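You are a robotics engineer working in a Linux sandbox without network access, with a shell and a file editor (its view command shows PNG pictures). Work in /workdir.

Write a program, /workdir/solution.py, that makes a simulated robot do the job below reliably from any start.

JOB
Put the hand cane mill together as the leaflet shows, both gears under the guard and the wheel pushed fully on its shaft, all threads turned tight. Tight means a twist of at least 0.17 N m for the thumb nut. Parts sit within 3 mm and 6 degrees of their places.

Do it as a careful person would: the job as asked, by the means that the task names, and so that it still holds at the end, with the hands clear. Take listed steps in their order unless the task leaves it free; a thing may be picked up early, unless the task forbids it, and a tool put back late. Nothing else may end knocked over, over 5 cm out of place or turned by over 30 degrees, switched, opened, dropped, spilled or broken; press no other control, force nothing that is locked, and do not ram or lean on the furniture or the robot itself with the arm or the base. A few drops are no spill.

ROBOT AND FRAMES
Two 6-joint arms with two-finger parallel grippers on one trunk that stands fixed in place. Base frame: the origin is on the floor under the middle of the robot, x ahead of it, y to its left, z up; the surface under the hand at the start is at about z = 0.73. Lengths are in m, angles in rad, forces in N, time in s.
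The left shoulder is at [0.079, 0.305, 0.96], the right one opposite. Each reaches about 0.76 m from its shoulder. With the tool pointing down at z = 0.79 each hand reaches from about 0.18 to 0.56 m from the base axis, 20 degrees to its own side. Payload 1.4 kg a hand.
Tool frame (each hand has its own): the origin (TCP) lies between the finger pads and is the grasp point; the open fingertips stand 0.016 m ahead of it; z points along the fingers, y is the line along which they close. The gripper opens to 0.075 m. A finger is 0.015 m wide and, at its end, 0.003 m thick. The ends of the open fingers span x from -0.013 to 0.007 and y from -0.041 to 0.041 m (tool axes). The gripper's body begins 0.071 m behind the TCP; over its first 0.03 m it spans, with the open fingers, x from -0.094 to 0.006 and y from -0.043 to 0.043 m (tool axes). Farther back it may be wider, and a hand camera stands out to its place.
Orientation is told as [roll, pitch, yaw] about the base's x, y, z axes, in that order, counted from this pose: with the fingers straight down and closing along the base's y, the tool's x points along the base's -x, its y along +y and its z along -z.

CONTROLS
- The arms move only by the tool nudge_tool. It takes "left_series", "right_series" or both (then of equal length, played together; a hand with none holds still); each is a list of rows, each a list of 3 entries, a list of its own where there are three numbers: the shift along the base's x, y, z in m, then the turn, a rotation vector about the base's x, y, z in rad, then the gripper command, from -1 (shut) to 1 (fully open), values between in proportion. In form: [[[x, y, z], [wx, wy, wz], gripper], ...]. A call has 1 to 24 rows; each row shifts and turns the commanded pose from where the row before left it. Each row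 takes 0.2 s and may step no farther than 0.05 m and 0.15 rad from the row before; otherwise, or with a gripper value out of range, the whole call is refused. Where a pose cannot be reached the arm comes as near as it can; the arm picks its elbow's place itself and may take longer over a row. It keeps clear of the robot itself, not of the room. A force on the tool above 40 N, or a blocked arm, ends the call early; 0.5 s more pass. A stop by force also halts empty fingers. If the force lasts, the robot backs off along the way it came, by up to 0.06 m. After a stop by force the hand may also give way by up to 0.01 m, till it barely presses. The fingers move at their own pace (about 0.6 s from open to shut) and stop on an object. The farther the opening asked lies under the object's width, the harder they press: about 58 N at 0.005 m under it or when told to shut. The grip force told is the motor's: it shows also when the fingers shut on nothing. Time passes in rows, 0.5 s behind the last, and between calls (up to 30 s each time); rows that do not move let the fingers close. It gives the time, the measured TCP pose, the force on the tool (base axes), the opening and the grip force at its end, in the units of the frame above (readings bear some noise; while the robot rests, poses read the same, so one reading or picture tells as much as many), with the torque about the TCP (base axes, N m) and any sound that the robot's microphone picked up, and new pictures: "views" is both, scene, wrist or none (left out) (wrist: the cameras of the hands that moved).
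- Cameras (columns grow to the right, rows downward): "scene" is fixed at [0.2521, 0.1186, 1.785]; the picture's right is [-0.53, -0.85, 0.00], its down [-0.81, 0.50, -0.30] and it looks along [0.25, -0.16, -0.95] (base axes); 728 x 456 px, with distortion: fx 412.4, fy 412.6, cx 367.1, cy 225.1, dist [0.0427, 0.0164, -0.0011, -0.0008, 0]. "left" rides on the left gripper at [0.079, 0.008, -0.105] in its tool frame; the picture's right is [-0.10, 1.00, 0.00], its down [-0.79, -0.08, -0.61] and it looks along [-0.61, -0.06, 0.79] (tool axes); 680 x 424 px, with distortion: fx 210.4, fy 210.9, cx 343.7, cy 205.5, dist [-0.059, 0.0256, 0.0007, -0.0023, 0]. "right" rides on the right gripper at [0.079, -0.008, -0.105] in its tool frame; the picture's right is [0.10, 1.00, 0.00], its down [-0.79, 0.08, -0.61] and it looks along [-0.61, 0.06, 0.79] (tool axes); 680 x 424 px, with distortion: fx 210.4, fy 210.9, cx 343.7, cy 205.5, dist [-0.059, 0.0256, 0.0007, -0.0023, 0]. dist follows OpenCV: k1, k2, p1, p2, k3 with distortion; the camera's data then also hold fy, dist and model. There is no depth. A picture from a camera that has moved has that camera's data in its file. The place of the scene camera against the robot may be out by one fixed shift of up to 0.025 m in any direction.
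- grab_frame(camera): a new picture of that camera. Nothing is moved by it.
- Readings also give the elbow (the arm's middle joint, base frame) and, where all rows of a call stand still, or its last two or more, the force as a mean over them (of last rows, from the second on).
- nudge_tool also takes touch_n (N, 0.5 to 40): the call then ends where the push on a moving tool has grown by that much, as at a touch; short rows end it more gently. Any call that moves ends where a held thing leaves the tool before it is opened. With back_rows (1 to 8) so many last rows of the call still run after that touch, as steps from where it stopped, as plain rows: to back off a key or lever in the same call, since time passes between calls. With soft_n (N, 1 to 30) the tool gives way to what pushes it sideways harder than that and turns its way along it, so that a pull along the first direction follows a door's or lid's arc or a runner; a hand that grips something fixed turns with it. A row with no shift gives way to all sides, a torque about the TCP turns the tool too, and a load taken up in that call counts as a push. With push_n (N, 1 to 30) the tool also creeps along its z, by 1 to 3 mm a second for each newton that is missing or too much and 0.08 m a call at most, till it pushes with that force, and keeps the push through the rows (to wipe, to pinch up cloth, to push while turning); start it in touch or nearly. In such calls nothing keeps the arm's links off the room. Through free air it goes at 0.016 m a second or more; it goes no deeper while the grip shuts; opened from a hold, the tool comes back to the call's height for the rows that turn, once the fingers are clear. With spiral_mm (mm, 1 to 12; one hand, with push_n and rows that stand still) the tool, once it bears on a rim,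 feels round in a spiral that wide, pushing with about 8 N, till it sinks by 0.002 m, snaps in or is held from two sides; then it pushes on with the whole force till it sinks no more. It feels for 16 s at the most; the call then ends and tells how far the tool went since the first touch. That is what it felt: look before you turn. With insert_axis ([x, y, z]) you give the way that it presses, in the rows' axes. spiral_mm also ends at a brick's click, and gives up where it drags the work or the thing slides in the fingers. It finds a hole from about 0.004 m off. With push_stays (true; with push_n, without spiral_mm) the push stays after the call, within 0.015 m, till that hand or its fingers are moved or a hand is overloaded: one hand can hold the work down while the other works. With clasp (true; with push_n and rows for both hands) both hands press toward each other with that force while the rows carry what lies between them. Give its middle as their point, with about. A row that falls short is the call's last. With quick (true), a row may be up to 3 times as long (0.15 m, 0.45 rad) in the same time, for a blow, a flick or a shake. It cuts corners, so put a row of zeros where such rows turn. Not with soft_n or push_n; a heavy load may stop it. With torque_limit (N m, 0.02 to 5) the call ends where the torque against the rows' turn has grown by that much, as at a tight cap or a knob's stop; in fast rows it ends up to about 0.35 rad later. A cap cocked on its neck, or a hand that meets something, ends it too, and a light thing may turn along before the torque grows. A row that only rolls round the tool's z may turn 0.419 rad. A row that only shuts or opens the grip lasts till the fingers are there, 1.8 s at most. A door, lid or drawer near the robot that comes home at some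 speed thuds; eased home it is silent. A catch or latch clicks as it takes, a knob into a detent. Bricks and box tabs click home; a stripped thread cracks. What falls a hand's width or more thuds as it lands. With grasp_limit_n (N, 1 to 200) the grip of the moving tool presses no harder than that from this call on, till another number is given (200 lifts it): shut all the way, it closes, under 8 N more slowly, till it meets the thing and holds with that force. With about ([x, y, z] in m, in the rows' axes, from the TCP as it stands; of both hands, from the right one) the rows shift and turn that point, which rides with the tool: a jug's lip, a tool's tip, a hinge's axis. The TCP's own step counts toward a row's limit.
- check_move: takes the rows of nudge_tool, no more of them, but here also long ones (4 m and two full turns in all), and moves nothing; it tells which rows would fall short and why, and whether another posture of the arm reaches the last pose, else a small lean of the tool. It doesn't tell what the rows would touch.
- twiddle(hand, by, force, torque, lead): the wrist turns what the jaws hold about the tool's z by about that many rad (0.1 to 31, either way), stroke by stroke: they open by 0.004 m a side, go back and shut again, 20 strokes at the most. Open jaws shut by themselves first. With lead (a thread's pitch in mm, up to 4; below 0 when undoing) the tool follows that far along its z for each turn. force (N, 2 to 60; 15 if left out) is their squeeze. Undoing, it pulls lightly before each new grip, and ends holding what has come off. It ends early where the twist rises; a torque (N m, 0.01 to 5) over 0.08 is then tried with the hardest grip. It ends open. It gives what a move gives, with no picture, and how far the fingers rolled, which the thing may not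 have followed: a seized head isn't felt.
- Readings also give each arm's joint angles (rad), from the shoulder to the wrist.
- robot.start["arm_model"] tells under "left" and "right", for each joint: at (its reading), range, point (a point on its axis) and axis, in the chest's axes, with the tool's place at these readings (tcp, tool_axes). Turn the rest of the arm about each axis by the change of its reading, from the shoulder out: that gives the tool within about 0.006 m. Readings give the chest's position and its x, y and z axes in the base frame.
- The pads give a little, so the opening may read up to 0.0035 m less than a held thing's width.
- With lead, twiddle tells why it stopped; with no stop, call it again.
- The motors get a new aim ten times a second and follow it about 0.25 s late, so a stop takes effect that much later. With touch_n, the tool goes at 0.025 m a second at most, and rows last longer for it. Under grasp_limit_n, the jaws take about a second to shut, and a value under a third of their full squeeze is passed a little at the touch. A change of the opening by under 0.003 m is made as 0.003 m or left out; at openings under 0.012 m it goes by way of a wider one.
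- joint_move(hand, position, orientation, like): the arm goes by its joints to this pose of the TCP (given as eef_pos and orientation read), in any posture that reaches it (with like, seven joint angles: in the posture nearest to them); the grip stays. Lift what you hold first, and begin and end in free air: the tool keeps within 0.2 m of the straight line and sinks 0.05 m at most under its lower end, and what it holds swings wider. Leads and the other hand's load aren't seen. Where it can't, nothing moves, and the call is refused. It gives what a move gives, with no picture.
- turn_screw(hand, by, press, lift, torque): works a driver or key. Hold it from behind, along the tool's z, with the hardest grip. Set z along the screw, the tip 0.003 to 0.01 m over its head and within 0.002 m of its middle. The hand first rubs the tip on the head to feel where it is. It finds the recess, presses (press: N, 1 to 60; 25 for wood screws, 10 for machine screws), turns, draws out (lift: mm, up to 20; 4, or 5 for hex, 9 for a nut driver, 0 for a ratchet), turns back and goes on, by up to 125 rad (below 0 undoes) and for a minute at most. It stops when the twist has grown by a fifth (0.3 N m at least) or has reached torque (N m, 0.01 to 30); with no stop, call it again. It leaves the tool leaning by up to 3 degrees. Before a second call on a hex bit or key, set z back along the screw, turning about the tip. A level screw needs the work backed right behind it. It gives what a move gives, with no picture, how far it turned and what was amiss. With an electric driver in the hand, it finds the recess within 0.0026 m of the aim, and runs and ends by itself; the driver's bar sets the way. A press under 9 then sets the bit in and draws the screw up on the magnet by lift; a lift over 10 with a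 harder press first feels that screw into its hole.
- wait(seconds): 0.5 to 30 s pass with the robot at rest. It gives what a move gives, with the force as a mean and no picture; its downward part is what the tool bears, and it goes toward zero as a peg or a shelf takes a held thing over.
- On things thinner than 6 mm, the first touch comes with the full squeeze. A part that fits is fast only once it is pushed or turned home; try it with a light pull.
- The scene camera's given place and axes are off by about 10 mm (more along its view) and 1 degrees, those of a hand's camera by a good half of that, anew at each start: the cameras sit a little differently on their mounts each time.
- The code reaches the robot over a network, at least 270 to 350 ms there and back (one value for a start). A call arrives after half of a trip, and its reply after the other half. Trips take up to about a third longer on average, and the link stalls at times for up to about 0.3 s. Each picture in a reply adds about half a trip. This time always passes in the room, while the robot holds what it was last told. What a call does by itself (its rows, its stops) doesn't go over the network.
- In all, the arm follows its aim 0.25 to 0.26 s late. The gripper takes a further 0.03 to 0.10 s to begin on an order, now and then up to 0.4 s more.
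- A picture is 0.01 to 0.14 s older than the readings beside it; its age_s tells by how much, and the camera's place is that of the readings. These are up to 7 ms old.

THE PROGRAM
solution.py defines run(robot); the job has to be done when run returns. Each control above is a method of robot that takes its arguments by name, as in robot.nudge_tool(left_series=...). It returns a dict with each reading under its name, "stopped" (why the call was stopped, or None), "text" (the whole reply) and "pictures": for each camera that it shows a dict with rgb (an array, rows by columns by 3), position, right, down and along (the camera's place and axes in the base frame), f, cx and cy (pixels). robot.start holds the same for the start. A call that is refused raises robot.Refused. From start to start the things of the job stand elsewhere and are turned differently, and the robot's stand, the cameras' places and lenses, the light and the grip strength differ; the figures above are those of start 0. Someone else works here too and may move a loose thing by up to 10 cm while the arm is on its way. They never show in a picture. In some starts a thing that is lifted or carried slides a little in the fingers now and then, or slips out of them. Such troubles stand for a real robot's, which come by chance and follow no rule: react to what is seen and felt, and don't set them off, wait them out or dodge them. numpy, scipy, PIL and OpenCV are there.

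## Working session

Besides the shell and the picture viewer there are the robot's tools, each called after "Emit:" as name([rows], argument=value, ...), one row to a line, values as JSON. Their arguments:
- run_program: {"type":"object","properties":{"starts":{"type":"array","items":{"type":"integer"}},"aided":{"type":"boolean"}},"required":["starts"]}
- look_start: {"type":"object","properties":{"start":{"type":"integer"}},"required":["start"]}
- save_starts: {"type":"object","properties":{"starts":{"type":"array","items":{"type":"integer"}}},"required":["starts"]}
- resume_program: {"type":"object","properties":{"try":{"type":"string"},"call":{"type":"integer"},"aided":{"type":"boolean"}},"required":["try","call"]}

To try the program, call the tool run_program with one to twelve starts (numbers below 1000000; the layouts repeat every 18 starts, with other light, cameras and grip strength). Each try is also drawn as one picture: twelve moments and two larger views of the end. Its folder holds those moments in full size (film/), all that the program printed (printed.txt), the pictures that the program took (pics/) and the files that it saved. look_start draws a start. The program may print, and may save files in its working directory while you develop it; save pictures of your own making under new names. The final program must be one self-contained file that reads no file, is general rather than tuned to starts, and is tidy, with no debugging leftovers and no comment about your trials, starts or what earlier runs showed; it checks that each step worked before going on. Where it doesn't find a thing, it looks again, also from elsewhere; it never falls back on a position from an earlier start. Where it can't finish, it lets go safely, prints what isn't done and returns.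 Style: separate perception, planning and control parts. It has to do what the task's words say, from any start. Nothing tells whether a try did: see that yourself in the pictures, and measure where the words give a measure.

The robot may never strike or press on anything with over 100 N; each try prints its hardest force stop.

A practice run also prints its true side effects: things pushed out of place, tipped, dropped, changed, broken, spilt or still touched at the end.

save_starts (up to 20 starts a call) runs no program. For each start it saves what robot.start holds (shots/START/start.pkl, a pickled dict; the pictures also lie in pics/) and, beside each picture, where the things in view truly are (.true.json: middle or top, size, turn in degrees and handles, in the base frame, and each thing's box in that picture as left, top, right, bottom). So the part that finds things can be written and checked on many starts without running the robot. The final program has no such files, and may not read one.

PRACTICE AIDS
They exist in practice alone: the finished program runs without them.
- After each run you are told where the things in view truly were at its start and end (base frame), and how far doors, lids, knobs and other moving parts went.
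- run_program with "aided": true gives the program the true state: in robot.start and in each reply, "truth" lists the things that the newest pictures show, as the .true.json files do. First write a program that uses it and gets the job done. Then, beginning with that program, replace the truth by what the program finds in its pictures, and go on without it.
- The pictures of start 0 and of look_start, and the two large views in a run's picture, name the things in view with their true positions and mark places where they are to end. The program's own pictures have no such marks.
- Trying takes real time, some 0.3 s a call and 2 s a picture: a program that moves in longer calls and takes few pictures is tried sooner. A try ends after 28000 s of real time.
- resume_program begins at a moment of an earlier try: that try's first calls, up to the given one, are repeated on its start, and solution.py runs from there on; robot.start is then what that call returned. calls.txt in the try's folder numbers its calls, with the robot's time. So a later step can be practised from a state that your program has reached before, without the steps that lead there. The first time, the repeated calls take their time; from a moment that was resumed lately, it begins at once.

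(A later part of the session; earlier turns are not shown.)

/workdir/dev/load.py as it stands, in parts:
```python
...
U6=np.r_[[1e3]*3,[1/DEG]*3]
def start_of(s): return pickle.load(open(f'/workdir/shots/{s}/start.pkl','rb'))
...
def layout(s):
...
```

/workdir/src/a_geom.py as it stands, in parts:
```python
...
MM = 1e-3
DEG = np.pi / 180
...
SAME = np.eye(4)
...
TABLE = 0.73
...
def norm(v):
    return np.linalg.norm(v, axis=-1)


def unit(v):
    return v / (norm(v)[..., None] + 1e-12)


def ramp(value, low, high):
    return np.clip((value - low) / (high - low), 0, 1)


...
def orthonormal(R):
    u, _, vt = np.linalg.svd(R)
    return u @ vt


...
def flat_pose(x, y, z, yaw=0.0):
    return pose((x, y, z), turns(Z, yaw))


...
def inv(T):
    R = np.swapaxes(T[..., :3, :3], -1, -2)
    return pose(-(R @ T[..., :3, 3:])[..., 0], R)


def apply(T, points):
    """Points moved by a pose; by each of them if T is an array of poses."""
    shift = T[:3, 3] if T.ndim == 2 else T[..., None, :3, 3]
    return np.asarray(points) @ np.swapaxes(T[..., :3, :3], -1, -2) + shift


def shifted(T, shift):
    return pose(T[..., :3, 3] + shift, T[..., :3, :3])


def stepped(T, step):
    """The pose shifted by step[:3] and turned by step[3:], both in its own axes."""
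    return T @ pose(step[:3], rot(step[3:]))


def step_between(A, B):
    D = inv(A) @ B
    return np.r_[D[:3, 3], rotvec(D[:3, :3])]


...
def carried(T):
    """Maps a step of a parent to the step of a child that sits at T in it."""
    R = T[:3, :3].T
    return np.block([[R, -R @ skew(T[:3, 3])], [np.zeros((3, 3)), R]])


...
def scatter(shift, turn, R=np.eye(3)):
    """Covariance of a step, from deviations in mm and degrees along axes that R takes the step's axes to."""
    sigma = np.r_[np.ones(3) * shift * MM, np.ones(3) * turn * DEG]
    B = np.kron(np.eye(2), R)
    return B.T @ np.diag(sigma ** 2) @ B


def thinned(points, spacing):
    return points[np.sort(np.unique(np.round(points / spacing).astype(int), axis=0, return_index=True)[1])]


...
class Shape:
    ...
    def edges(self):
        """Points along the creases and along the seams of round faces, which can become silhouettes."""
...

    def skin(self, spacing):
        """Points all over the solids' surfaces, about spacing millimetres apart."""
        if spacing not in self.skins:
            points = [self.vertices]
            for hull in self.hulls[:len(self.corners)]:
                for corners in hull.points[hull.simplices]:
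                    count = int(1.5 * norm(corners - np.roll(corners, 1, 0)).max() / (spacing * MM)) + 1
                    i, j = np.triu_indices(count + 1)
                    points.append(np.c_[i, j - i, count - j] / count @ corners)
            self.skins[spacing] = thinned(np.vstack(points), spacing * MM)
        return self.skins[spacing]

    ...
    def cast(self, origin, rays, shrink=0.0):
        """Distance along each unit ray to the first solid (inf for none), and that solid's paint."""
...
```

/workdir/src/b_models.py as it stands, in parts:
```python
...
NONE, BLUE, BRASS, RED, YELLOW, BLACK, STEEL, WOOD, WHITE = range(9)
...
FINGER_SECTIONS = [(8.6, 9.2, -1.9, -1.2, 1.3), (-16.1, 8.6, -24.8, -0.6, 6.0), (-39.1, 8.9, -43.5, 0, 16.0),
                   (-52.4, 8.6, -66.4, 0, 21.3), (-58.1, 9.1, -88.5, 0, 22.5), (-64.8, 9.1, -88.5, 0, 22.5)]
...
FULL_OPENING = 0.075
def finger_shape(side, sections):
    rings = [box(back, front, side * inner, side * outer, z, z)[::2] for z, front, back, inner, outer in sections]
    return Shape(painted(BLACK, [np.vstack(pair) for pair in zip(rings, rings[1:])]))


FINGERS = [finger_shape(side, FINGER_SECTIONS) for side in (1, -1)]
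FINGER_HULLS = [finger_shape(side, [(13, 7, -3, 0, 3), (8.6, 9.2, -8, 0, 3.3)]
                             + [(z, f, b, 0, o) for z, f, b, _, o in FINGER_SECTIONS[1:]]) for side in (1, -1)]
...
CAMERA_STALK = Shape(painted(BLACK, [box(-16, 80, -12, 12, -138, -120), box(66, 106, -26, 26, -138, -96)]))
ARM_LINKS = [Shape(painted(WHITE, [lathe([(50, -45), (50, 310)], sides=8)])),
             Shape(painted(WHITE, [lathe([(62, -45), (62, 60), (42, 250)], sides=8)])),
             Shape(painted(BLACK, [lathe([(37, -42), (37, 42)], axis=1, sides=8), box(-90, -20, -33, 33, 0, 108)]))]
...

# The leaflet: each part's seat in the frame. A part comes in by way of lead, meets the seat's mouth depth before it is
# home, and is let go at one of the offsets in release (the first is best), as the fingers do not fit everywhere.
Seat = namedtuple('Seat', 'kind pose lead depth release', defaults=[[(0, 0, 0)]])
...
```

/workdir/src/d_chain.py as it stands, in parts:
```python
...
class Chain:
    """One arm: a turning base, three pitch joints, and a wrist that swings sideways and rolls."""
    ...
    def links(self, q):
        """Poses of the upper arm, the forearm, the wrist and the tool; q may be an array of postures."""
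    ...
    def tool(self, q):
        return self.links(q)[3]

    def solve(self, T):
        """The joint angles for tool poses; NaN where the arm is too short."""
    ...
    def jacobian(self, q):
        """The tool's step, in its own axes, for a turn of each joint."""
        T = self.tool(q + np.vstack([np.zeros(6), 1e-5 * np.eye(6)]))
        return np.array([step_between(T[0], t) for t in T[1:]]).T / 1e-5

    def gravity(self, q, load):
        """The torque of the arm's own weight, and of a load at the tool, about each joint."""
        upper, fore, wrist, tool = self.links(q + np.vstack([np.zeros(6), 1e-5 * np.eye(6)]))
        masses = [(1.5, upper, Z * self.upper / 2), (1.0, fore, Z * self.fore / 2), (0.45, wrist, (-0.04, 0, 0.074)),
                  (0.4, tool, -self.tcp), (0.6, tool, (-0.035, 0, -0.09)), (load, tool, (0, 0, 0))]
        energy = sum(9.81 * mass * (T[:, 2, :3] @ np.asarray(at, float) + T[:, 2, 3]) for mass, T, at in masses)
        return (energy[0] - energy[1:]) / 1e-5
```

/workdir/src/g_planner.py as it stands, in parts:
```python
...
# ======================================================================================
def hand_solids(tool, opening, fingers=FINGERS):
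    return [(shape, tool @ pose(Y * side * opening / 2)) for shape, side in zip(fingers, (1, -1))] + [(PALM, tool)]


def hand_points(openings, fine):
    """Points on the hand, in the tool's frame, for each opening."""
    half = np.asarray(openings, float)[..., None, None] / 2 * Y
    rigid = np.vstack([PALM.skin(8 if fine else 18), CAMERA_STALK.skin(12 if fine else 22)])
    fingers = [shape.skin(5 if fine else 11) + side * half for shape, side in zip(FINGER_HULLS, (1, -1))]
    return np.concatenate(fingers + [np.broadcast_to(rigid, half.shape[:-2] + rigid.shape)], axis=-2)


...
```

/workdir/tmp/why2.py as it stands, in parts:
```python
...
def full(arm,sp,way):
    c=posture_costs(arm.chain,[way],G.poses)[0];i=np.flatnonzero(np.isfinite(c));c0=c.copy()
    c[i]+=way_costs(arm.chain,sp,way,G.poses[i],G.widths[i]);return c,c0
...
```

View /workdir/tmp/a.png

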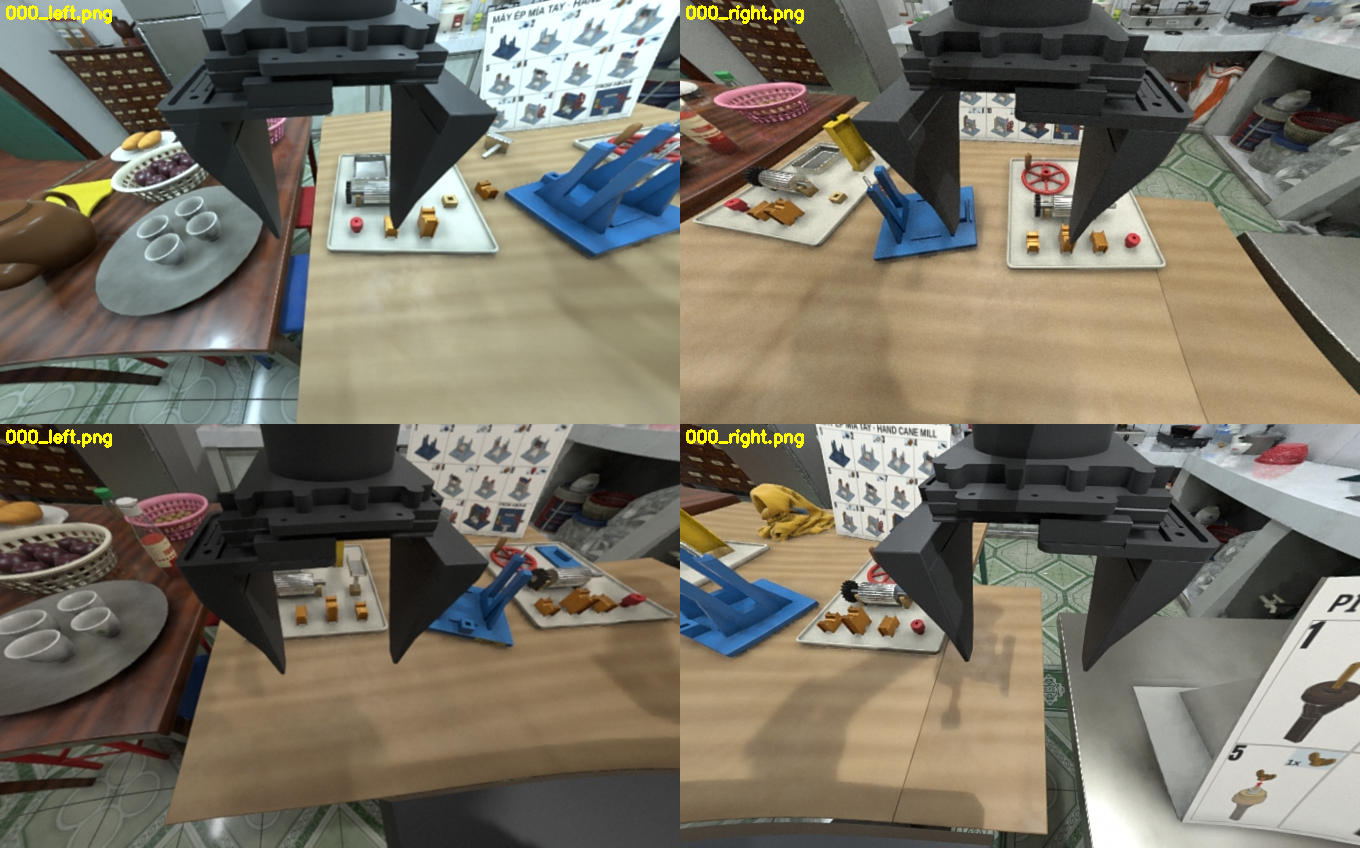

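```bash
cd /workdir; cat > src/c_vision.py <<'EOF'


# ======================================================================================
# Perception: pictures, and the fitting of models to their edges
# ======================================================================================
RANDOM = np.random.default_rng(0)


class Picture:
    """A picture with its lens, its colour gradients and each paint's likelihood for every pixel."""

    def __init__(self, data, balance=(1, 1, 1)):
        self.focal = np.array([data['f'], data['fy']], np.float32)
        self.centre = np.array([data['cx'], data['cy']], np.float32)
        self.dist = [float(k) for k in data['dist']]
        self.rgb = np.asarray(data['rgb'])
        self.height, self.width = self.rgb.shape[:2]
        self.field = 1.02 * np.hypot(self.width, self.height) / 2 / self.focal[0]
        image = cv2.GaussianBlur(self.rgb.astype(np.float32) / 255, (0, 0), 0.6)
        self.slope_x = cv2.Scharr(image, -1, 1, 0, scale=1 / 32)
        self.slope_y = cv2.Scharr(image, -1, 0, 1, scale=1 / 32)
        self.level = cv2.blur(image.max(2), (5, 5)) + 0.15
        self.paints = self._paint_likelihoods(image * np.float32(balance))

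    @staticmethod
    def _paint_likelihoods(image):
        hue, saturation, value = cv2.split(cv2.cvtColor(image, cv2.COLOR_RGB2HSV))

        def tone(middle, full, none, grey, strong):
            return ramp(abs((hue - middle + 180) % 360 - 180), none, full) * ramp(saturation, grey, strong)

        lit = ramp(value, 0.04, 0.10)
        return {BLUE: tone(212, 15, 30, 0.12, 0.28) * lit,
                BRASS: tone(32, 9, 15, 0.48, 0.62) * lit,
                RED: tone(356, 12, 22, 0.35, 0.5) * lit,
                YELLOW: tone(52, 7, 13, 0.4, 0.58) * lit,
                BLACK: ramp(value, 0.42, 0.25) * ramp(saturation * value, 0.12, 0.06)}

    @cached_property
    def grain(self):
        """Each pixel's edge as a vector at twice its normal's angle, of length 1 for a clear edge."""
        gx, gy = self.slope_x, self.slope_y
        field = np.dstack([(gx * gx - gy * gy).sum(2), 2 * (gx * gy).sum(2)]) / self.level[..., None] ** 2
        return cv2.GaussianBlur(field / (norm(field)[..., None] + 0.045 ** 2), (0, 0), 0.8)

    def project(self, points):
        """Pixels of points in the camera's frame."""
        depth = np.maximum(points[..., 2], 1e-3)
        x, y = points[..., 0] / depth, points[..., 1] / depth
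        k1, k2, p1, p2, k3 = self.dist
        r2 = np.minimum(x * x + y * y, 9)
        gain = 1 + r2 * (k1 + r2 * (k2 + r2 * k3)) + 2 * (p1 * y + p2 * x)
        return np.stack([x * gain + p2 * r2, y * gain + p1 * r2], axis=-1) * self.focal + self.centre

    def rays(self, pixels):
        """Unit rays in the camera's frame."""
        K = np.array([[self.focal[0], 0, self.centre[0]], [0, self.focal[1], self.centre[1]], [0, 0, 1]])
        xy = cv2.undistortPoints(np.asarray(pixels, float).reshape(-1, 1, 2), K, np.array(self.dist))[:, 0]
        return unit(np.c_[xy, np.ones(len(xy))])

    def shows(self, points, border=3):
        pixels = self.project(points)
        return ((points[..., 2] > 0.02) & (np.hypot(points[..., 0], points[..., 1]) < self.field * points[..., 2])
                & (pixels > border).all(-1) & (pixels < [self.width - 1 - border, self.height - 1 - border]).all(-1))

    @staticmethod
    def sample(image, pixels):
        """The image at pixels of the shape (rows, columns, 2)."""
        return cv2.remap(image, np.ascontiguousarray(pixels, np.float32), None, cv2.INTER_LINEAR)


def first_hits(solids, rays, shrink=0.0):
    """Distance and paint of what each camera ray meets; solids lists (shape, pose in the camera's frame)."""
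    reach, paint = np.full(len(rays), np.inf), np.zeros(len(rays), int)
    for shape, T in solids:
        r, p = shape.cast(-T[:3, :3].T @ T[:3, 3], rays @ T[:3, :3], shrink)
        paint, reach = np.where(r < reach, p, paint), np.minimum(r, reach)
    return reach, paint


class Outline:
    """The visible edge points of a model that sits at local in a root, with the picture's edges near each."""

    def __init__(self, picture, shape, root, local, solids, spacing=3.0, most=400):
        self.picture, edges, T = picture, shape.edges, root @ local
        middle = apply(T, shape.middle)
        self.solids = [(s, P) for s, P in solids if self._overlap(middle, shape.radius, apply(P, s.middle), s.radius)]
        points = apply(T, edges.points)
        facing = np.einsum('nkd,nd->nk', edges.normals, points @ T[:3, :3])
        index = np.flatnonzero(picture.shows(points) & (~edges.smooth | (facing[:, 0] * facing[:, 1] < 0)))
        points = points[index]
        tangent = picture.project(points + edges.along[index] @ T[:3, :3].T * 1e-4) - picture.project(points)
        length = norm(tangent) * shape.step / 1e-4
        spacing = max(spacing, length.sum() / (2 * most))
        keep = np.diff(np.floor(np.cumsum(np.minimum(length, spacing)) / spacing + 1e-6), prepend=0) > 0
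        keep[keep] = first_hits(self.solids, unit(points[keep]), 0.25 * MM)[0] > norm(points[keep]) - 0.3 * MM
        points, index = points[keep], index[keep]
        self.count, self.own = len(index), edges.paints[index]
        self.normal = unit(tangent[keep]) @ np.array([[0, 1.0], [-1.0, 0]])
        moved = picture.project(points[:, None] + np.vstack([np.zeros(3), root[:3, :3].T * 1e-5]))
        self.pixels = moved[:, 0]
        slope = ((moved[:, 1:] - moved[:, :1]) * self.normal[:, None]).sum(2) / 1e-5
        self.gradient = np.c_[slope, np.cross(apply(local, edges.points[index]), slope)]
        self.noise = np.hypot(0.45, 0.15 * MM * norm(slope))

    @staticmethod
    def _overlap(a, ra, b, rb):
        cones = np.arcsin(np.minimum([ra / norm(a), rb / norm(b)], 1))
        return cones.max() > 1.5 or np.arccos(np.clip(unit(a) @ unit(b), -1, 1)) < cones.sum() + 0.02

    def search(self, window, rim_only=False):
        """Looks along each point's normal for edges that have the right paints on their two sides."""
        picture, normal, self.window = self.picture, self.normal, window
        offsets = np.arange(-window - 3, window + 4, dtype=float)
        line = self.pixels[:, None] + offsets[:, None] * normal[:, None]
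        gx, gy = picture.sample(picture.slope_x, line), picture.sample(picture.slope_y, line)
        nx, ny = normal[:, None, :1], normal[:, None, 1:]
        across, lengthwise = norm(gx * nx + gy * ny), norm(gx * ny - gy * nx)
        strength = np.maximum(across - 1.2 * lengthwise, 0) / (picture.sample(picture.level, line) + 1e-6)
        before, here, after = across[:, 2:-4], across[:, 3:-3], across[:, 4:-2]
        strength = strength[:, 3:-3] ** 2
        weight = strength / (strength + 0.035 ** 2) * ((here > before) & (here >= after))
        beside = picture.rays(np.vstack([self.pixels - 1.5 * normal, self.pixels + 1.5 * normal]))
        sides = first_hits(self.solids, beside)[1].reshape(2, -1) == self.own
        self.rim = sides[0] != sides[1]
        for paint in set(self.own) & set(picture.paints):
            rows = self.own == paint
            likely = picture.sample(picture.paints[paint], line[rows])
            for side, seen in zip(sides, (likely[:, 1:-5], likely[:, 5:-1])):
                weight[rows] *= np.where(side[rows, None], 0.15 + 0.85 * seen, 1 - 0.8 * seen)
        if rim_only:
            weight *= self.rim[:, None]
        place = offsets[3:-3] + np.clip(0.5 * (after - before) / (2 * here - before - after + 1e-9), -0.5, 0.5)
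        best = np.argsort(-weight, axis=1)[:, :min(8, 2 + window // 2)]
        self.found, self.weight = np.take_along_axis(place, best, 1), np.take_along_axis(weight, best, 1)


class Matches:
    """The outlines of one rigid group in some pictures, taken together."""

    def __init__(self, outlines, spread, rim_only):
        self.outlines = outlines
        self.gradient, self.noise = self._all('gradient'), self._all('noise')
        self.blur = np.sqrt((self.gradient @ spread * self.gradient).sum(1).mean())
        self.window = int(np.clip(3 * self.blur + 2, 4, 48))
        for outline in outlines:
            outline.search(self.window, rim_only)
        self.found, self.weight, self.rim = self._all('found'), self._all('weight'), self._all('rim')

    def _all(self, name):
        return np.concatenate([getattr(outline, name) for outline in self.outlines])

    def match(self, step, sigma):
        """For each point, how far the picture's edge lies beyond it after the step, and the confidence in that."""
        gap = self.found - (self.gradient @ step)[:, None]
        share = self.weight * np.exp(-0.5 * (gap / sigma) ** 2)
        total = share.sum(1)
        return (share * gap).sum(1) / (total + 1e-9), total / (total + 0.15)

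    def best_step(self, covariance, tries=480):
        """The step, drawn from a Gaussian, that lays the outlines best on the pictures' edges."""
        values, vectors = np.linalg.eigh(covariance)
        root = vectors * np.sqrt(np.maximum(values, 0))
        some = slice(None, None, len(self.found) // 350 + 1)
        gradient, span = (self.gradient[some] @ root).astype(np.float32), 4 * self.window
        grid = np.arange(span + 1, dtype=np.float32) / 2 - self.window
        gaps = (self.found[some, :, None].astype(np.float32) - grid) ** 2
        rows = np.arange(len(gradient)) * (span + 1)
        mean, spread = np.zeros(6), np.eye(6) * 1.3
        for _ in range(9):
            sigma = np.float32(max(0.9, 0.35 * np.sqrt(((gradient @ spread) ** 2).sum(1).mean())))
            table = np.log1p((self.weight[some, :, None] * np.exp(gaps / (-2 * sigma ** 2))).max(1) / 0.2)
            table[:, [0, -1]] = 0
            steps = mean + RANDOM.standard_normal((tries, 6)) @ spread.T
            steps[0] = mean
            at = np.clip(2 * steps.astype(np.float32) @ gradient.T + span / 2 + 0.5, 0, span).astype(int)
            score = table.ravel()[at + rows].sum(1) - 1.0 * (steps ** 2).sum(1)
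            elite = steps[np.argsort(-score)[:tries // 20]]
            mean = elite.mean(0)
            spread = np.linalg.cholesky(0.85 * np.cov(elite.T) + 0.1 * spread @ spread.T)
            if sigma <= 0.91:
                break
        return root @ mean


View = namedtuple('View', 'picture camera solids')
Fit = namedtuple('Fit', 'pose information pull score count')
NO_FIT = Fit(None, None, None, 0.0, 0)


def in_camera(view, skip=()):
    """The view's solids in its camera's frame, without those that belong to the owners in skip."""
    return [(shape, inv(view.camera) @ T) for owner, shape, T in view.solids if owner not in skip]


def fit(views, members, T, covariance, skip=(), rim_only=False):
    """Fits a rigid group of (shape, local pose), thought to be at T give or take the covariance, to the views.

    The result holds the normal equations of the pictures' evidence on the step from T, and the share of the group's
    edge points that the pictures bear out.
    """
    others, now, spread = [in_camera(view, skip) for view in views], T, covariance
    for rounds_left in (3, 2, 1, 0):
        outlines = []
        for view, solids in zip(views, others):
            root = inv(view.camera) @ now
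            solids = solids + [(shape, root @ local) for shape, local in members]
            outlines += [Outline(view.picture, shape, root, local, solids) for shape, local in members]
        outlines = [outline for outline in outlines if outline.count > 3]
        if sum(outline.count for outline in outlines) < 12:
            return NO_FIT
        matches = Matches(outlines, spread, rim_only)
        if matches.blur < 1.0 or not rounds_left:
            break
        now = stepped(now, matches.best_step(spread))
        spread = spread * max(0.2, 0.7 / matches.blur) ** 2
    start, step, G = step_between(T, now), np.zeros(6), matches.gradient
    for sigma in (1.6, 1.3, 1.1, 1.0, 0.9, 0.8, 0.8):
        gap, confidence = matches.match(step, sigma)
        weight = confidence / matches.noise ** 2 * min(1.0, 40 * len(views) / (confidence.sum() + 1e-9))
        information = G.T @ (G * weight[:, None])
        pull = G.T @ (weight * gap) + information @ (start + step)
        step = covariance @ np.linalg.solve(np.eye(6) + information @ covariance, pull) - start
    counts = np.where(matches.rim, 1.0, 0.0 if rim_only else 0.6)
    score = counts @ matches.match(step, 0.8)[1] / (counts.sum() + 1e-9)
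    return Fit(stepped(now, step), information, pull, score, len(counts))
EOF
cat > src/e_estimate.py <<'EOF'


# ======================================================================================
# Perception: one joint estimate of the arms' errors, the cameras' places and the things' poses
# ======================================================================================
class Estimate:
    """An extended Kalman filter whose state is the errors of a tree of nodes."""

    def __init__(self):
        self.nodes, self.covariance = [], np.zeros((0, 0))

    def add(self, node, covariance):
        size = len(self.covariance)
        self.covariance = np.pad(self.covariance, (0, len(covariance)))
        self.covariance[size:, size:] = covariance
        self.nodes.append(node)
        return slice(size, size + len(covariance))

    def relation(self, a, b):
        """The pose of node b in node a (None is the base), and the gradient of its step by the state."""
        if a is None:
            return b.pose, b.gradient()
        T = inv(a.pose) @ b.pose
        return T, b.gradient() - carried(T) @ a.gradient()

    def doubt(self, a, b):
        H = self.relation(a, b)[1]
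        return H @ self.covariance @ H.T

    def correct(self, a, b, information, pull, floor):
        """Takes in normal equations on the step of b in a, trusting them no further than the covariance floor."""
        H = self.relation(a, b)[1]
        cross = self.covariance @ H.T
        gain = cross @ np.linalg.inv(np.eye(6) + information @ (H @ cross + floor))
        change = gain @ pull
        self.covariance -= gain @ information @ cross.T
        self.covariance = (self.covariance + self.covariance.T) / 2
        for node in self.nodes:
            node.absorb(change[node.rows])

    def fade(self, rows, keep, covariance):
        """Keeps a share of what is known of some rows, and adds fresh doubt."""
        self.covariance[rows] *= np.reshape(keep, (-1, 1))
        self.covariance[:, rows] *= keep
        self.covariance[rows, rows] += covariance


class Node:
    """Something that is fixed at an uncertain pose in its parent."""

    def __init__(self, estimate, parent, local, covariance):
        self.estimate, self.parent, self.local = estimate, parent, local
        self.rows = estimate.add(self, covariance)

    @property
    def pose(self):
        return self.local if self.parent is None else self.parent.pose @ self.local

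    def gradient(self):
        size = len(self.estimate.covariance)
        J = np.zeros((6, size)) if self.parent is None else carried(self.local) @ self.parent.gradient()
        J[:, self.rows] += np.eye(6)
        return J

    def absorb(self, step):
        self.local = stepped(self.local, step)

    def loosen(self, covariance):
        self.estimate.fade(self.rows, 1.0, covariance)

    def reset(self, parent, local, covariance):
        self.parent, self.local = parent, local
        self.estimate.fade(self.rows, 0.0, covariance)

    def move_to(self, parent):
        """Hands the node to another parent without moving it."""
        self.local, H = self.estimate.relation(parent, self)
        self.parent, P = parent, self.estimate.covariance
        P[self.rows] = H @ P
        P[:, self.rows] = P @ H.T


class Tool:
    """A hand's true pose. Each joint is off its reading by an offset, its give, its lash and a passing wobble."""
    DEVIATIONS = np.array([[0.5, 0.5, 0.6, 1.8, 1.8, 1.8], [0.05, 0.04, 0.06, 0.35, 0.35, 0.35],
                           [0.1, 0.2, 0.2, 0.3, 0.3, 0.3], [0.09, 0.07, 0.09, 0.2, 0.2, 0.25]]) * DEG

    def __init__(self, estimate, chain):
        self.estimate, self.chain = estimate, chain
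        self.errors = np.zeros((4, 6))
        self.rows = estimate.add(self, np.diag(self.DEVIATIONS.ravel() ** 2))
        self.q, self.load, self.opening = None, 0.0, FULL_OPENING

    def follow(self, q, opening):
        """Takes in the joints' readings after a move."""
        if self.q is not None:
            keep = np.exp(-norm(q - self.q) / 0.7)
            self.errors[3] *= keep
            wobble = slice(self.rows.stop - 6, self.rows.stop)
            self.estimate.fade(wobble, keep, np.diag(self.DEVIATIONS[3] ** 2 * (1 - keep ** 2)))
        self.q, self.opening, self.factors = q, opening, self._factors(q)
        self.absorb(np.zeros(24))

    def _factors(self, q):
        torque = self.chain.gravity(q, self.load)
        return np.array([np.ones(6), torque, np.tanh(torque / 0.05), np.ones(6)])

    def absorb(self, change):
        self.errors = self.errors + change.reshape(4, 6)
        self.posture = self.q + (self.errors * self.factors).sum(0)
        self.pose = self.chain.tool(self.posture)

    def gradient(self):
        J = np.zeros((6, len(self.estimate.covariance)))
        J[:, self.rows] = np.tile(self.chain.jacobian(self.posture), 4) * self.factors.ravel()
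        return J

    def reading_for(self, posture):
        """What the joints read when the arm truly is in this posture."""
        errors = self.errors * self._factors(posture)
        return posture - errors[:3].sum(0) - errors[3] * np.exp(-norm(posture - self.posture) / 0.7)

    def solids(self, fingers=FINGERS):
        return (hand_solids(self.pose, self.opening, fingers) + [(CAMERA_STALK, self.pose)]
                + list(zip(ARM_LINKS, self.chain.links(self.posture))))


class Body(Node):
    """A thing of the job. It is lost while its pose is unknown."""

    def __init__(self, estimate, kind):
        super().__init__(estimate, None, SAME, np.zeros((6, 6)))
        self.kind, self.lost, self.seat = kind, True, None
EOF
python - <<'EOF'
p='/workdir/src/g_planner.py';s=open(p).read()
i=s.index('def hand_solids');j=s.index('def hand_points');blk=s[i:j];s=s[:i]+s[j:];open(p,'w').write(s)
p='/workdir/src/b_models.py';s=open(p).read()
s=s.replace("\n# The leaflet: each","\n\n"+blk+"# The leaflet: each")
s=s.replace("FINGER_HULLS = [","FINGER_BLADES = [finger_shape(side, FINGER_SECTIONS[:4]) for side in (1, -1)]\nFINGER_HULLS = [")
open(p,'w').write(s)
EOF
```

```text
(no output)
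```

```bash
cd /workdir; python - <<'EOF'
p='/workdir/src/a_geom.py';s=open(p).read()
s=s.replace('''    def skin(self, spacing):''','''    @cached_property
    def marks(self):
        """Points well inside the solids, with their paints."""
        rows = [np.c_[c + 0.65 * (v - c), np.full(len(v), paint)]
                for v, c, paint in zip(self.corners, (v.mean(0) for v in self.corners), self.paints)]
        return thinned(np.vstack(rows), self.radius / 5)

    def skin(self, spacing):''')
open(p,'w').write(s)
EOF
cat > src/f_world.py <<'EOF'


# ======================================================================================
# Perception: searching the pictures for things
# ======================================================================================
COLOURS = (BLUE, BRASS, RED, YELLOW)


def some_of(rows, count):
    return rows[np.linspace(0, len(rows) - 1, min(count, len(rows))).astype(int)]


class Clues:
    """The paints and edges in a view that the known things do not account for."""

    def __init__(self, view, skip, middle):
        self.picture, self.to_camera = picture, to_camera = view.picture, inv(view.camera)
        self.scale = picture.focal[0] / norm(apply(to_camera, middle))
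        free = np.ones((picture.height, picture.width), np.float32)
        for shape, T in in_camera(view, skip):
            for corners in shape.corners[1 if shape.paints[0] == WHITE and len(shape.corners) > 1 else 0:]:
                points = apply(T, corners)
                if points[:, 2].min() > 0.005:
                    cv2.fillConvexPoly(free, cv2.convexHull(picture.project(points).round().astype(np.int32)), 0)
        self.free = free = cv2.erode(free, np.ones((3, 3)))
        blur = max(2 * MM * self.scale, 0.5)
        grain = cv2.GaussianBlur(picture.grain * free[..., None], (0, 0), blur) * np.hypot(1, blur)
        self.grain = grain / np.maximum(norm(grain), 1)[..., None]
        self.paints = {paint: cv2.GaussianBlur(picture.paints[paint] * free, (0, 0), blur) for paint in COLOURS}

    def _at(self, image, points):
        pixels = self.picture.project(points)
        return np.concatenate([self.picture.sample(image, pixels[i:i + 30000]) for i in range(0, len(pixels), 30000)])

    def interest(self, kind, points):
        """How much of the kind's paint, or else how many edges, there are around each point."""
        image = self.paints[kind.paint] if kind.paint in COLOURS else norm(self.grain) ** 2
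        image = cv2.GaussianBlur(image, (0, 0), 0.35 * kind.shape.radius * self.scale)
        return self._at(image, apply(self.to_camera, points)[:, None])[:, 0]

    def paint_score(self, marks, poses):
        poses = (self.to_camera @ poses).astype(np.float32)
        return sum(self._at(self.paints[paint], apply(poses, marks[marks[:, 3] == paint, :3].astype(np.float32))).sum(1)
                   for paint in set(marks[:, 3])) / max(len(marks), 1)

    def edge_score(self, shape, poses, count):
        poses, edges = (self.to_camera @ poses).astype(np.float32), shape.edges
        index = np.r_[some_of(np.flatnonzero(~edges.smooth), count),
                      some_of(np.flatnonzero(edges.smooth), int(count * edges.smooth.sum() / (~edges.smooth).sum()))]
        points, along, normals = (v[index].astype(np.float32) for v in edges[:3])
        eye = inv(poses)[:, :3, 3].astype(np.float32)
        front = [eye @ n.T > (n * points).sum(1) for n in (normals[:, 0], normals[:, 1])]
        weight = np.where(front[0] != front[1], 1, 0.5 * (front[0] & ~edges.smooth[index]))
        ends = [apply(poses, points + k * along) for k in (0, 1e-3)]
        u, v = np.moveaxis(ends[1][..., :2] / ends[1][..., 2:] - ends[0][..., :2] / ends[0][..., 2:], -1, 0)
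        grain = self._at(self.grain, ends[0])
        agree = (grain[..., 0] * (v * v - u * u) - grain[..., 1] * 2 * u * v) / (u * u + v * v + 1e-12)
        return (weight * agree).sum(1) / weight.sum(1)


def resting_turns(kind, beds):
    """The poses, about its middle, in which a thing can rest, leaving out those that look alike."""
    step = min(15 * DEG, 0.011 / kind.shape.radius)
    found = []
    for bed in beds:
        alike = (abs((bed @ kind.twins)[:, 2, :3] - bed[2, :3]).max(1) < 0.01).sum()
        found += [flat_pose(0, 0, 0, yaw) @ bed for yaw in np.arange(0, 2 * np.pi / alike - 1e-3, step)]
    return np.array(found)


def apart(kind, A, B):
    """The largest distance between like points of a thing in the poses A (an array) and B."""
    corners = kind.shape.middle + np.vstack([np.diag(kind.shape.high - kind.shape.low), np.zeros(3)]) / 2
    return norm(apply(A[:, None] @ kind.twins, corners) - apply(B, corners)).max(-1).min(-1)


def find(kind, views, places, skip, beds, contents=(), most_places=1200, tries=10):
    """The fits, best first, of a thing with its contents that rests at one of the places (points on a support)."""
    clues = [Clues(view, skip, places.mean(0)) for view in views]
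    if len(places) > most_places:
        lifted = places + Z * min(kind.shape.high - kind.shape.low) / 2
        places = places[np.argsort(-sum(clue.interest(kind, lifted) for clue in clues))[:most_places]]
    members = [(kind.shape, SAME)] + [(k.shape, T) for k, T in contents]
    marks = [np.c_[apply(T, shape.marks[:, :3]), shape.marks[:, 3]][np.isin(shape.marks[:, 3], COLOURS)]
             for shape, T in members]
    poses = shifted(resting_turns(kind, beds)[None], places[:, None]).reshape(-1, 4, 4)
    coloured = sum(len(m) > 0 for m in marks)
    for mark_count, edge_count, keep in ((12, 0 if coloured else 16, 30000), (24, 30, 2500), (60, 150, 400)):
        sample = np.vstack([some_of(m, mark_count // max(coloured, 1)) for m in marks])
        score = np.concatenate([sum(clue.paint_score(sample, batch)
                                    + (clue.edge_score(kind.shape, batch, edge_count) if edge_count else 0)
                                    for clue in clues) for batch in np.array_split(poses, len(poses) // 4000 + 1)])
        poses = poses[np.argsort(-score)[:keep]]
    fits = []
    while len(poses) and len(fits) < tries:
        T = poses[0]
        poses = poses[apart(kind, poses, T) > max(0.3 * kind.shape.radius, 0.008)]
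        turn = min(6, 0.3 / kind.shape.radius)
        doubt = scatter((3, 3, 7), (turn / 2, turn / 2, turn), T[:3, :3])
        fits.append(fit(views, members, T, doubt, skip))
    return sorted((f for f in fits if f.count), key=lambda f: -merit(f))


def merit(found):
    return (found.score - 0.25) * found.count ** 0.5
EOF
cat >> dev/load.py <<'EOF'
def draw(view,s=2,roi=None,gamma=0.75,only=None):
    pic=view.picture;im=(255*(pic.rgb[...,::-1]/255.)**gamma).astype(np.uint8);flip=pic.width==680
    if flip: im=im[::-1,::-1]
    x0,y0,x1,y1=roi or (0,0,pic.width,pic.height)
    im=cv2.resize(np.ascontiguousarray(im[y0:y1,x0:x1]),None,fx=s,fy=s,interpolation=cv2.INTER_CUBIC);sc=in_camera(view)
    for (own,_,_),(sh,T) in zip(view.solids,sc):
        if sh in ARM_LINKS or sh is PALM or sh is CAMERA_STALK or (only and own not in only): continue
        o=Outline(pic,sh,T,SAME,sc,spacing=1.5 if s>1.5 else 2.5,most=5000)
        if o.count<2: continue
        c=Matches([o],np.zeros((6,6)),False).match(np.zeros(6),0.8)[1]
        for u,cc in zip(o.pixels,c):
            if flip:u=np.array([679,423])-u
            u=(u-[x0,y0]+0.5)*s-0.5
            cv2.circle(im,(int(u[0]*16),int(u[1]*16)),14 if s>2.5 else 10,(0,255,0) if cc>0.5 else (255,0,255),-1,cv2.LINE_AA,4)
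    return im
def given(d): return pose(d['position'],orthonormal(np.c_[d['right'],d['down'],d['along']]))
EOF
sed -i '1i import os;os.environ["OMP_NUM_THREADS"]="1";os.environ["OPENBLAS_NUM_THREADS"]="1"' dev/load.py
cat > tmp/t1.py <<'EOF'
exec(open('dev/load.py').read());cv2.setNumThreads(1)
def gridp(x0,x1,y0,y1,d): return np.array(list(itertools.product(np.arange(x0,x1,d),np.arange(y0,y1,d),[TABLE])))
for s in eval(sys.argv[1]):
    st=start_of(s);d=st['pictures']['scene'];pic=Picture(d);sol=[]
    for side in('left','right'):
        ch=Chain(st['arm_model'][side],pose(st['chest position'],np.array(st['chest axes']).T));t=Tool(Estimate(),ch);t.follow(np.array(st[side+'_joint angles'])[ch.JOINTS],.075);sol+=[(t,a,b) for a,b in t.solids()]
    v=View(pic,given(d),sol);parts,F=layout(s);out=[]
    for k,pl,mp in((FRAME,gridp(.25,.75,-.5,.5,.005),900),(LEFT_TRAY,gridp(.4,.72,0,.7,.008),9999),(RIGHT_TRAY,gridp(.4,.72,-.7,0,.008),9999)):
        t=time.time();fs=find(k,[v],pl,(),k.every_bed,KIT.get(k,()),mp,tries=4 if k is FRAME else 2);T=F if k is FRAME else [b for a,b in parts if a is k][0]
        out.append('%s %s sc %s n%d %.1fs'%(k.name[:5],(step_between(T,fs[0].pose)*U6).round().astype(int),[round(float(f.score),2) for f in fs],fs[0].count,time.time()-t))
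    print(s,' | '.join(out),flush=True)
EOF
(python tmp/t1.py "range(9)" > tmp/o1 2>&1 &  python tmp/t1.py "range(9,18)" > tmp/o2 2>&1; wait); cat tmp/o1 tmp/o2
```

```text
0 frame [14 -6 -7  1 -1 -1] sc [0.63, 0.59] n418 1.0s | left  [  8 -10   1   0   0   0] sc [0.6, 0.18] n1089 1.2s | right [ 10 -16   8   0  -1  -1] sc [0.67, 0.11] n739 1.5s
1 frame [  2 -11 -16   0   0  -1] sc [0.61, 0.59, 0.3, 0.29] n434 0.6s | left  [ 4 -6 -5 -1  0  0] sc [0.67, 0.18] n1028 0.8s | right [ -1 -17   1   0   0  -1] sc [0.69, 0.36] n965 0.7s
2 frame [ -8  -9 -16   0   0  -1] sc [0.61, 0.53, 0.22, 0.21] n495 0.6s | left  [-10   8  -7   0   0  -1] sc [0.63, 0.25] n1191 0.9s | right [-10  -3   0   0   0  -1] sc [0.7, 0.15] n972 1.2s
3 frame [-12   6  -1  -1   0   1] sc [0.64, 0.6, 0.27, 0.27] n525 0.8s | left  [  6 -14   0   0   0   1] sc [0.58, 0.31] n1126 0.8s | right [10 -8  9  0  0  1] sc [0.6, 0.26] n1139 0.8s
4 frame [ 25 -30   7  -1   1 179] sc [0.58, 0.37, 0.23, 0.2] n270 0.6s | left  [28 16 11  0 -1 -1] sc [0.61, 0.23] n1216 0.8s | right [43 12 11  0 -2 -1] sc [0.65, 0.31] n854 0.8s
5 frame [ 3 32 -9  1  0  1] sc [0.64, 0.57, 0.27, 0.25] n387 0.6s | left  [ 27 -19   5   0  -1   0] sc [0.62, 0.18] n1059 0.8s | right [ 27 -12   5   0  -1   0] sc [0.68, 0.35] n965 0.8s
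6 frame [ -3  11 -10   0   0   0] sc [0.7, 0.62, 0.24, 0.24] n503 0.6s | left  [  9 -11  -1   0   0   0] sc [0.61, 0.31] n1178 0.8s | right [  6 -12   1   0   0   0] sc [0.74, 0.35] n1026 0.8s
7 frame [-12   1  -8   0   0   0] sc [0.7, 0.59, 0.24, 0.21] n542 0.6s | left  [-13  -4   6   0   0   0] sc [0.63, 0.26] n1168 0.7s | right [-11  -4   5   0   0   0] sc [0.56, 0.29] n1246 0.8s
8 frame [ 4  5 -4  0  0  0] sc [0.66, 0.62, 0.3, 0.25] n529 0.6s | left  [-3  5  1  0  0  0] sc [0.62, 0.24] n1171 0.8s | right [-2  2 13  0 -1  0] sc [0.71, 0.33] n1189 0.8s
9 frame [ 12  10 -12   0   0  -1] sc [0.65, 0.62] n386 1.0s | left  [14  3  4  0 -1 -1] sc [0.64, 0.17] n1036 1.3s | right [13 -4  3  0  0 -1] sc [0.62, 0.28] n934 1.6s
10 frame [-6  7 -8  0 -1  1] sc [0.59, 0.55, 0.39] n539 0.6s | left  [  6 -10  -2   1  -1   0] sc [0.56, 0.35] n976 0.7s | right [-8 -2 -3  0  0  1] sc [0.7, 0.21] n1400 0.8s
11 frame [-7 -4 -2  0 -1  1] sc [0.65, 0.56, 0.25, 0.22] n567 0.6s | left  [3 5 1 0 0 1] sc [0.61, 0.28] n1200 0.8s | right [6 8 5 0 0 0] sc [0.72, 0.34] n1325 0.8s
12 frame [ 15  -8 -12   0  -1   0] sc [0.64, 0.6, 0.27, 0.24] n494 0.6s | left  [-12  10   2   0   1  -1] sc [0.6, 0.31] n1124 0.8s | right [-12   5  -7  -1   0  -1] sc [0.69, 0.33] n1222 0.8s
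13 frame [13 -8  9  0 -1  1] sc [0.68, 0.62, 0.24, 0.23] n567 0.6s | left  [-13   7  16   1   1   0] sc [0.56, 0.23] n1212 0.8s | right [-6 10 21  0  0  1] sc [0.67, 0.31] n1235 0.8s
14 frame [  4  22 -10   0   0  -1] sc [0.66, 0.61, 0.23, 0.19] n567 0.6s | left  [-22   5  -6   0   0  -1] sc [0.6, 0.26] n1234 0.7s | right [-20  -3  -6   0   0  -1] sc [0.68, 0.37] n1111 0.8s
15 frame [ -9 -14 -32   0   0   0] sc [0.62, 0.55] n390 0.5s | left  [-15  -1 -16   0   0   0] sc [0.61, 0.19] n1059 0.7s | right [-29  -1 -15   0   1   0] sc [0.64, 0.33] n898 0.8s
16 frame [ 8 23  0  1 -1  0] sc [0.71, 0.6, 0.26] n556 0.8s | left  [13 20  7  1 -1 -1] sc [0.67, 0.25] n1235 1.1s | right [17 15 17  1 -2 -1] sc [0.7, 0.33] n1211 0.8s
17 frame [-20 -13  -3  -1   0   0] sc [0.65, 0.56, 0.26, 0.21] n583 0.7s | left  [-13  20   3   0   1   1] sc [0.64, 0.25] n1325 0.8s | right [-11  20   5   0   0   0] sc [0.65, 0.3] n1355 1.1s
```

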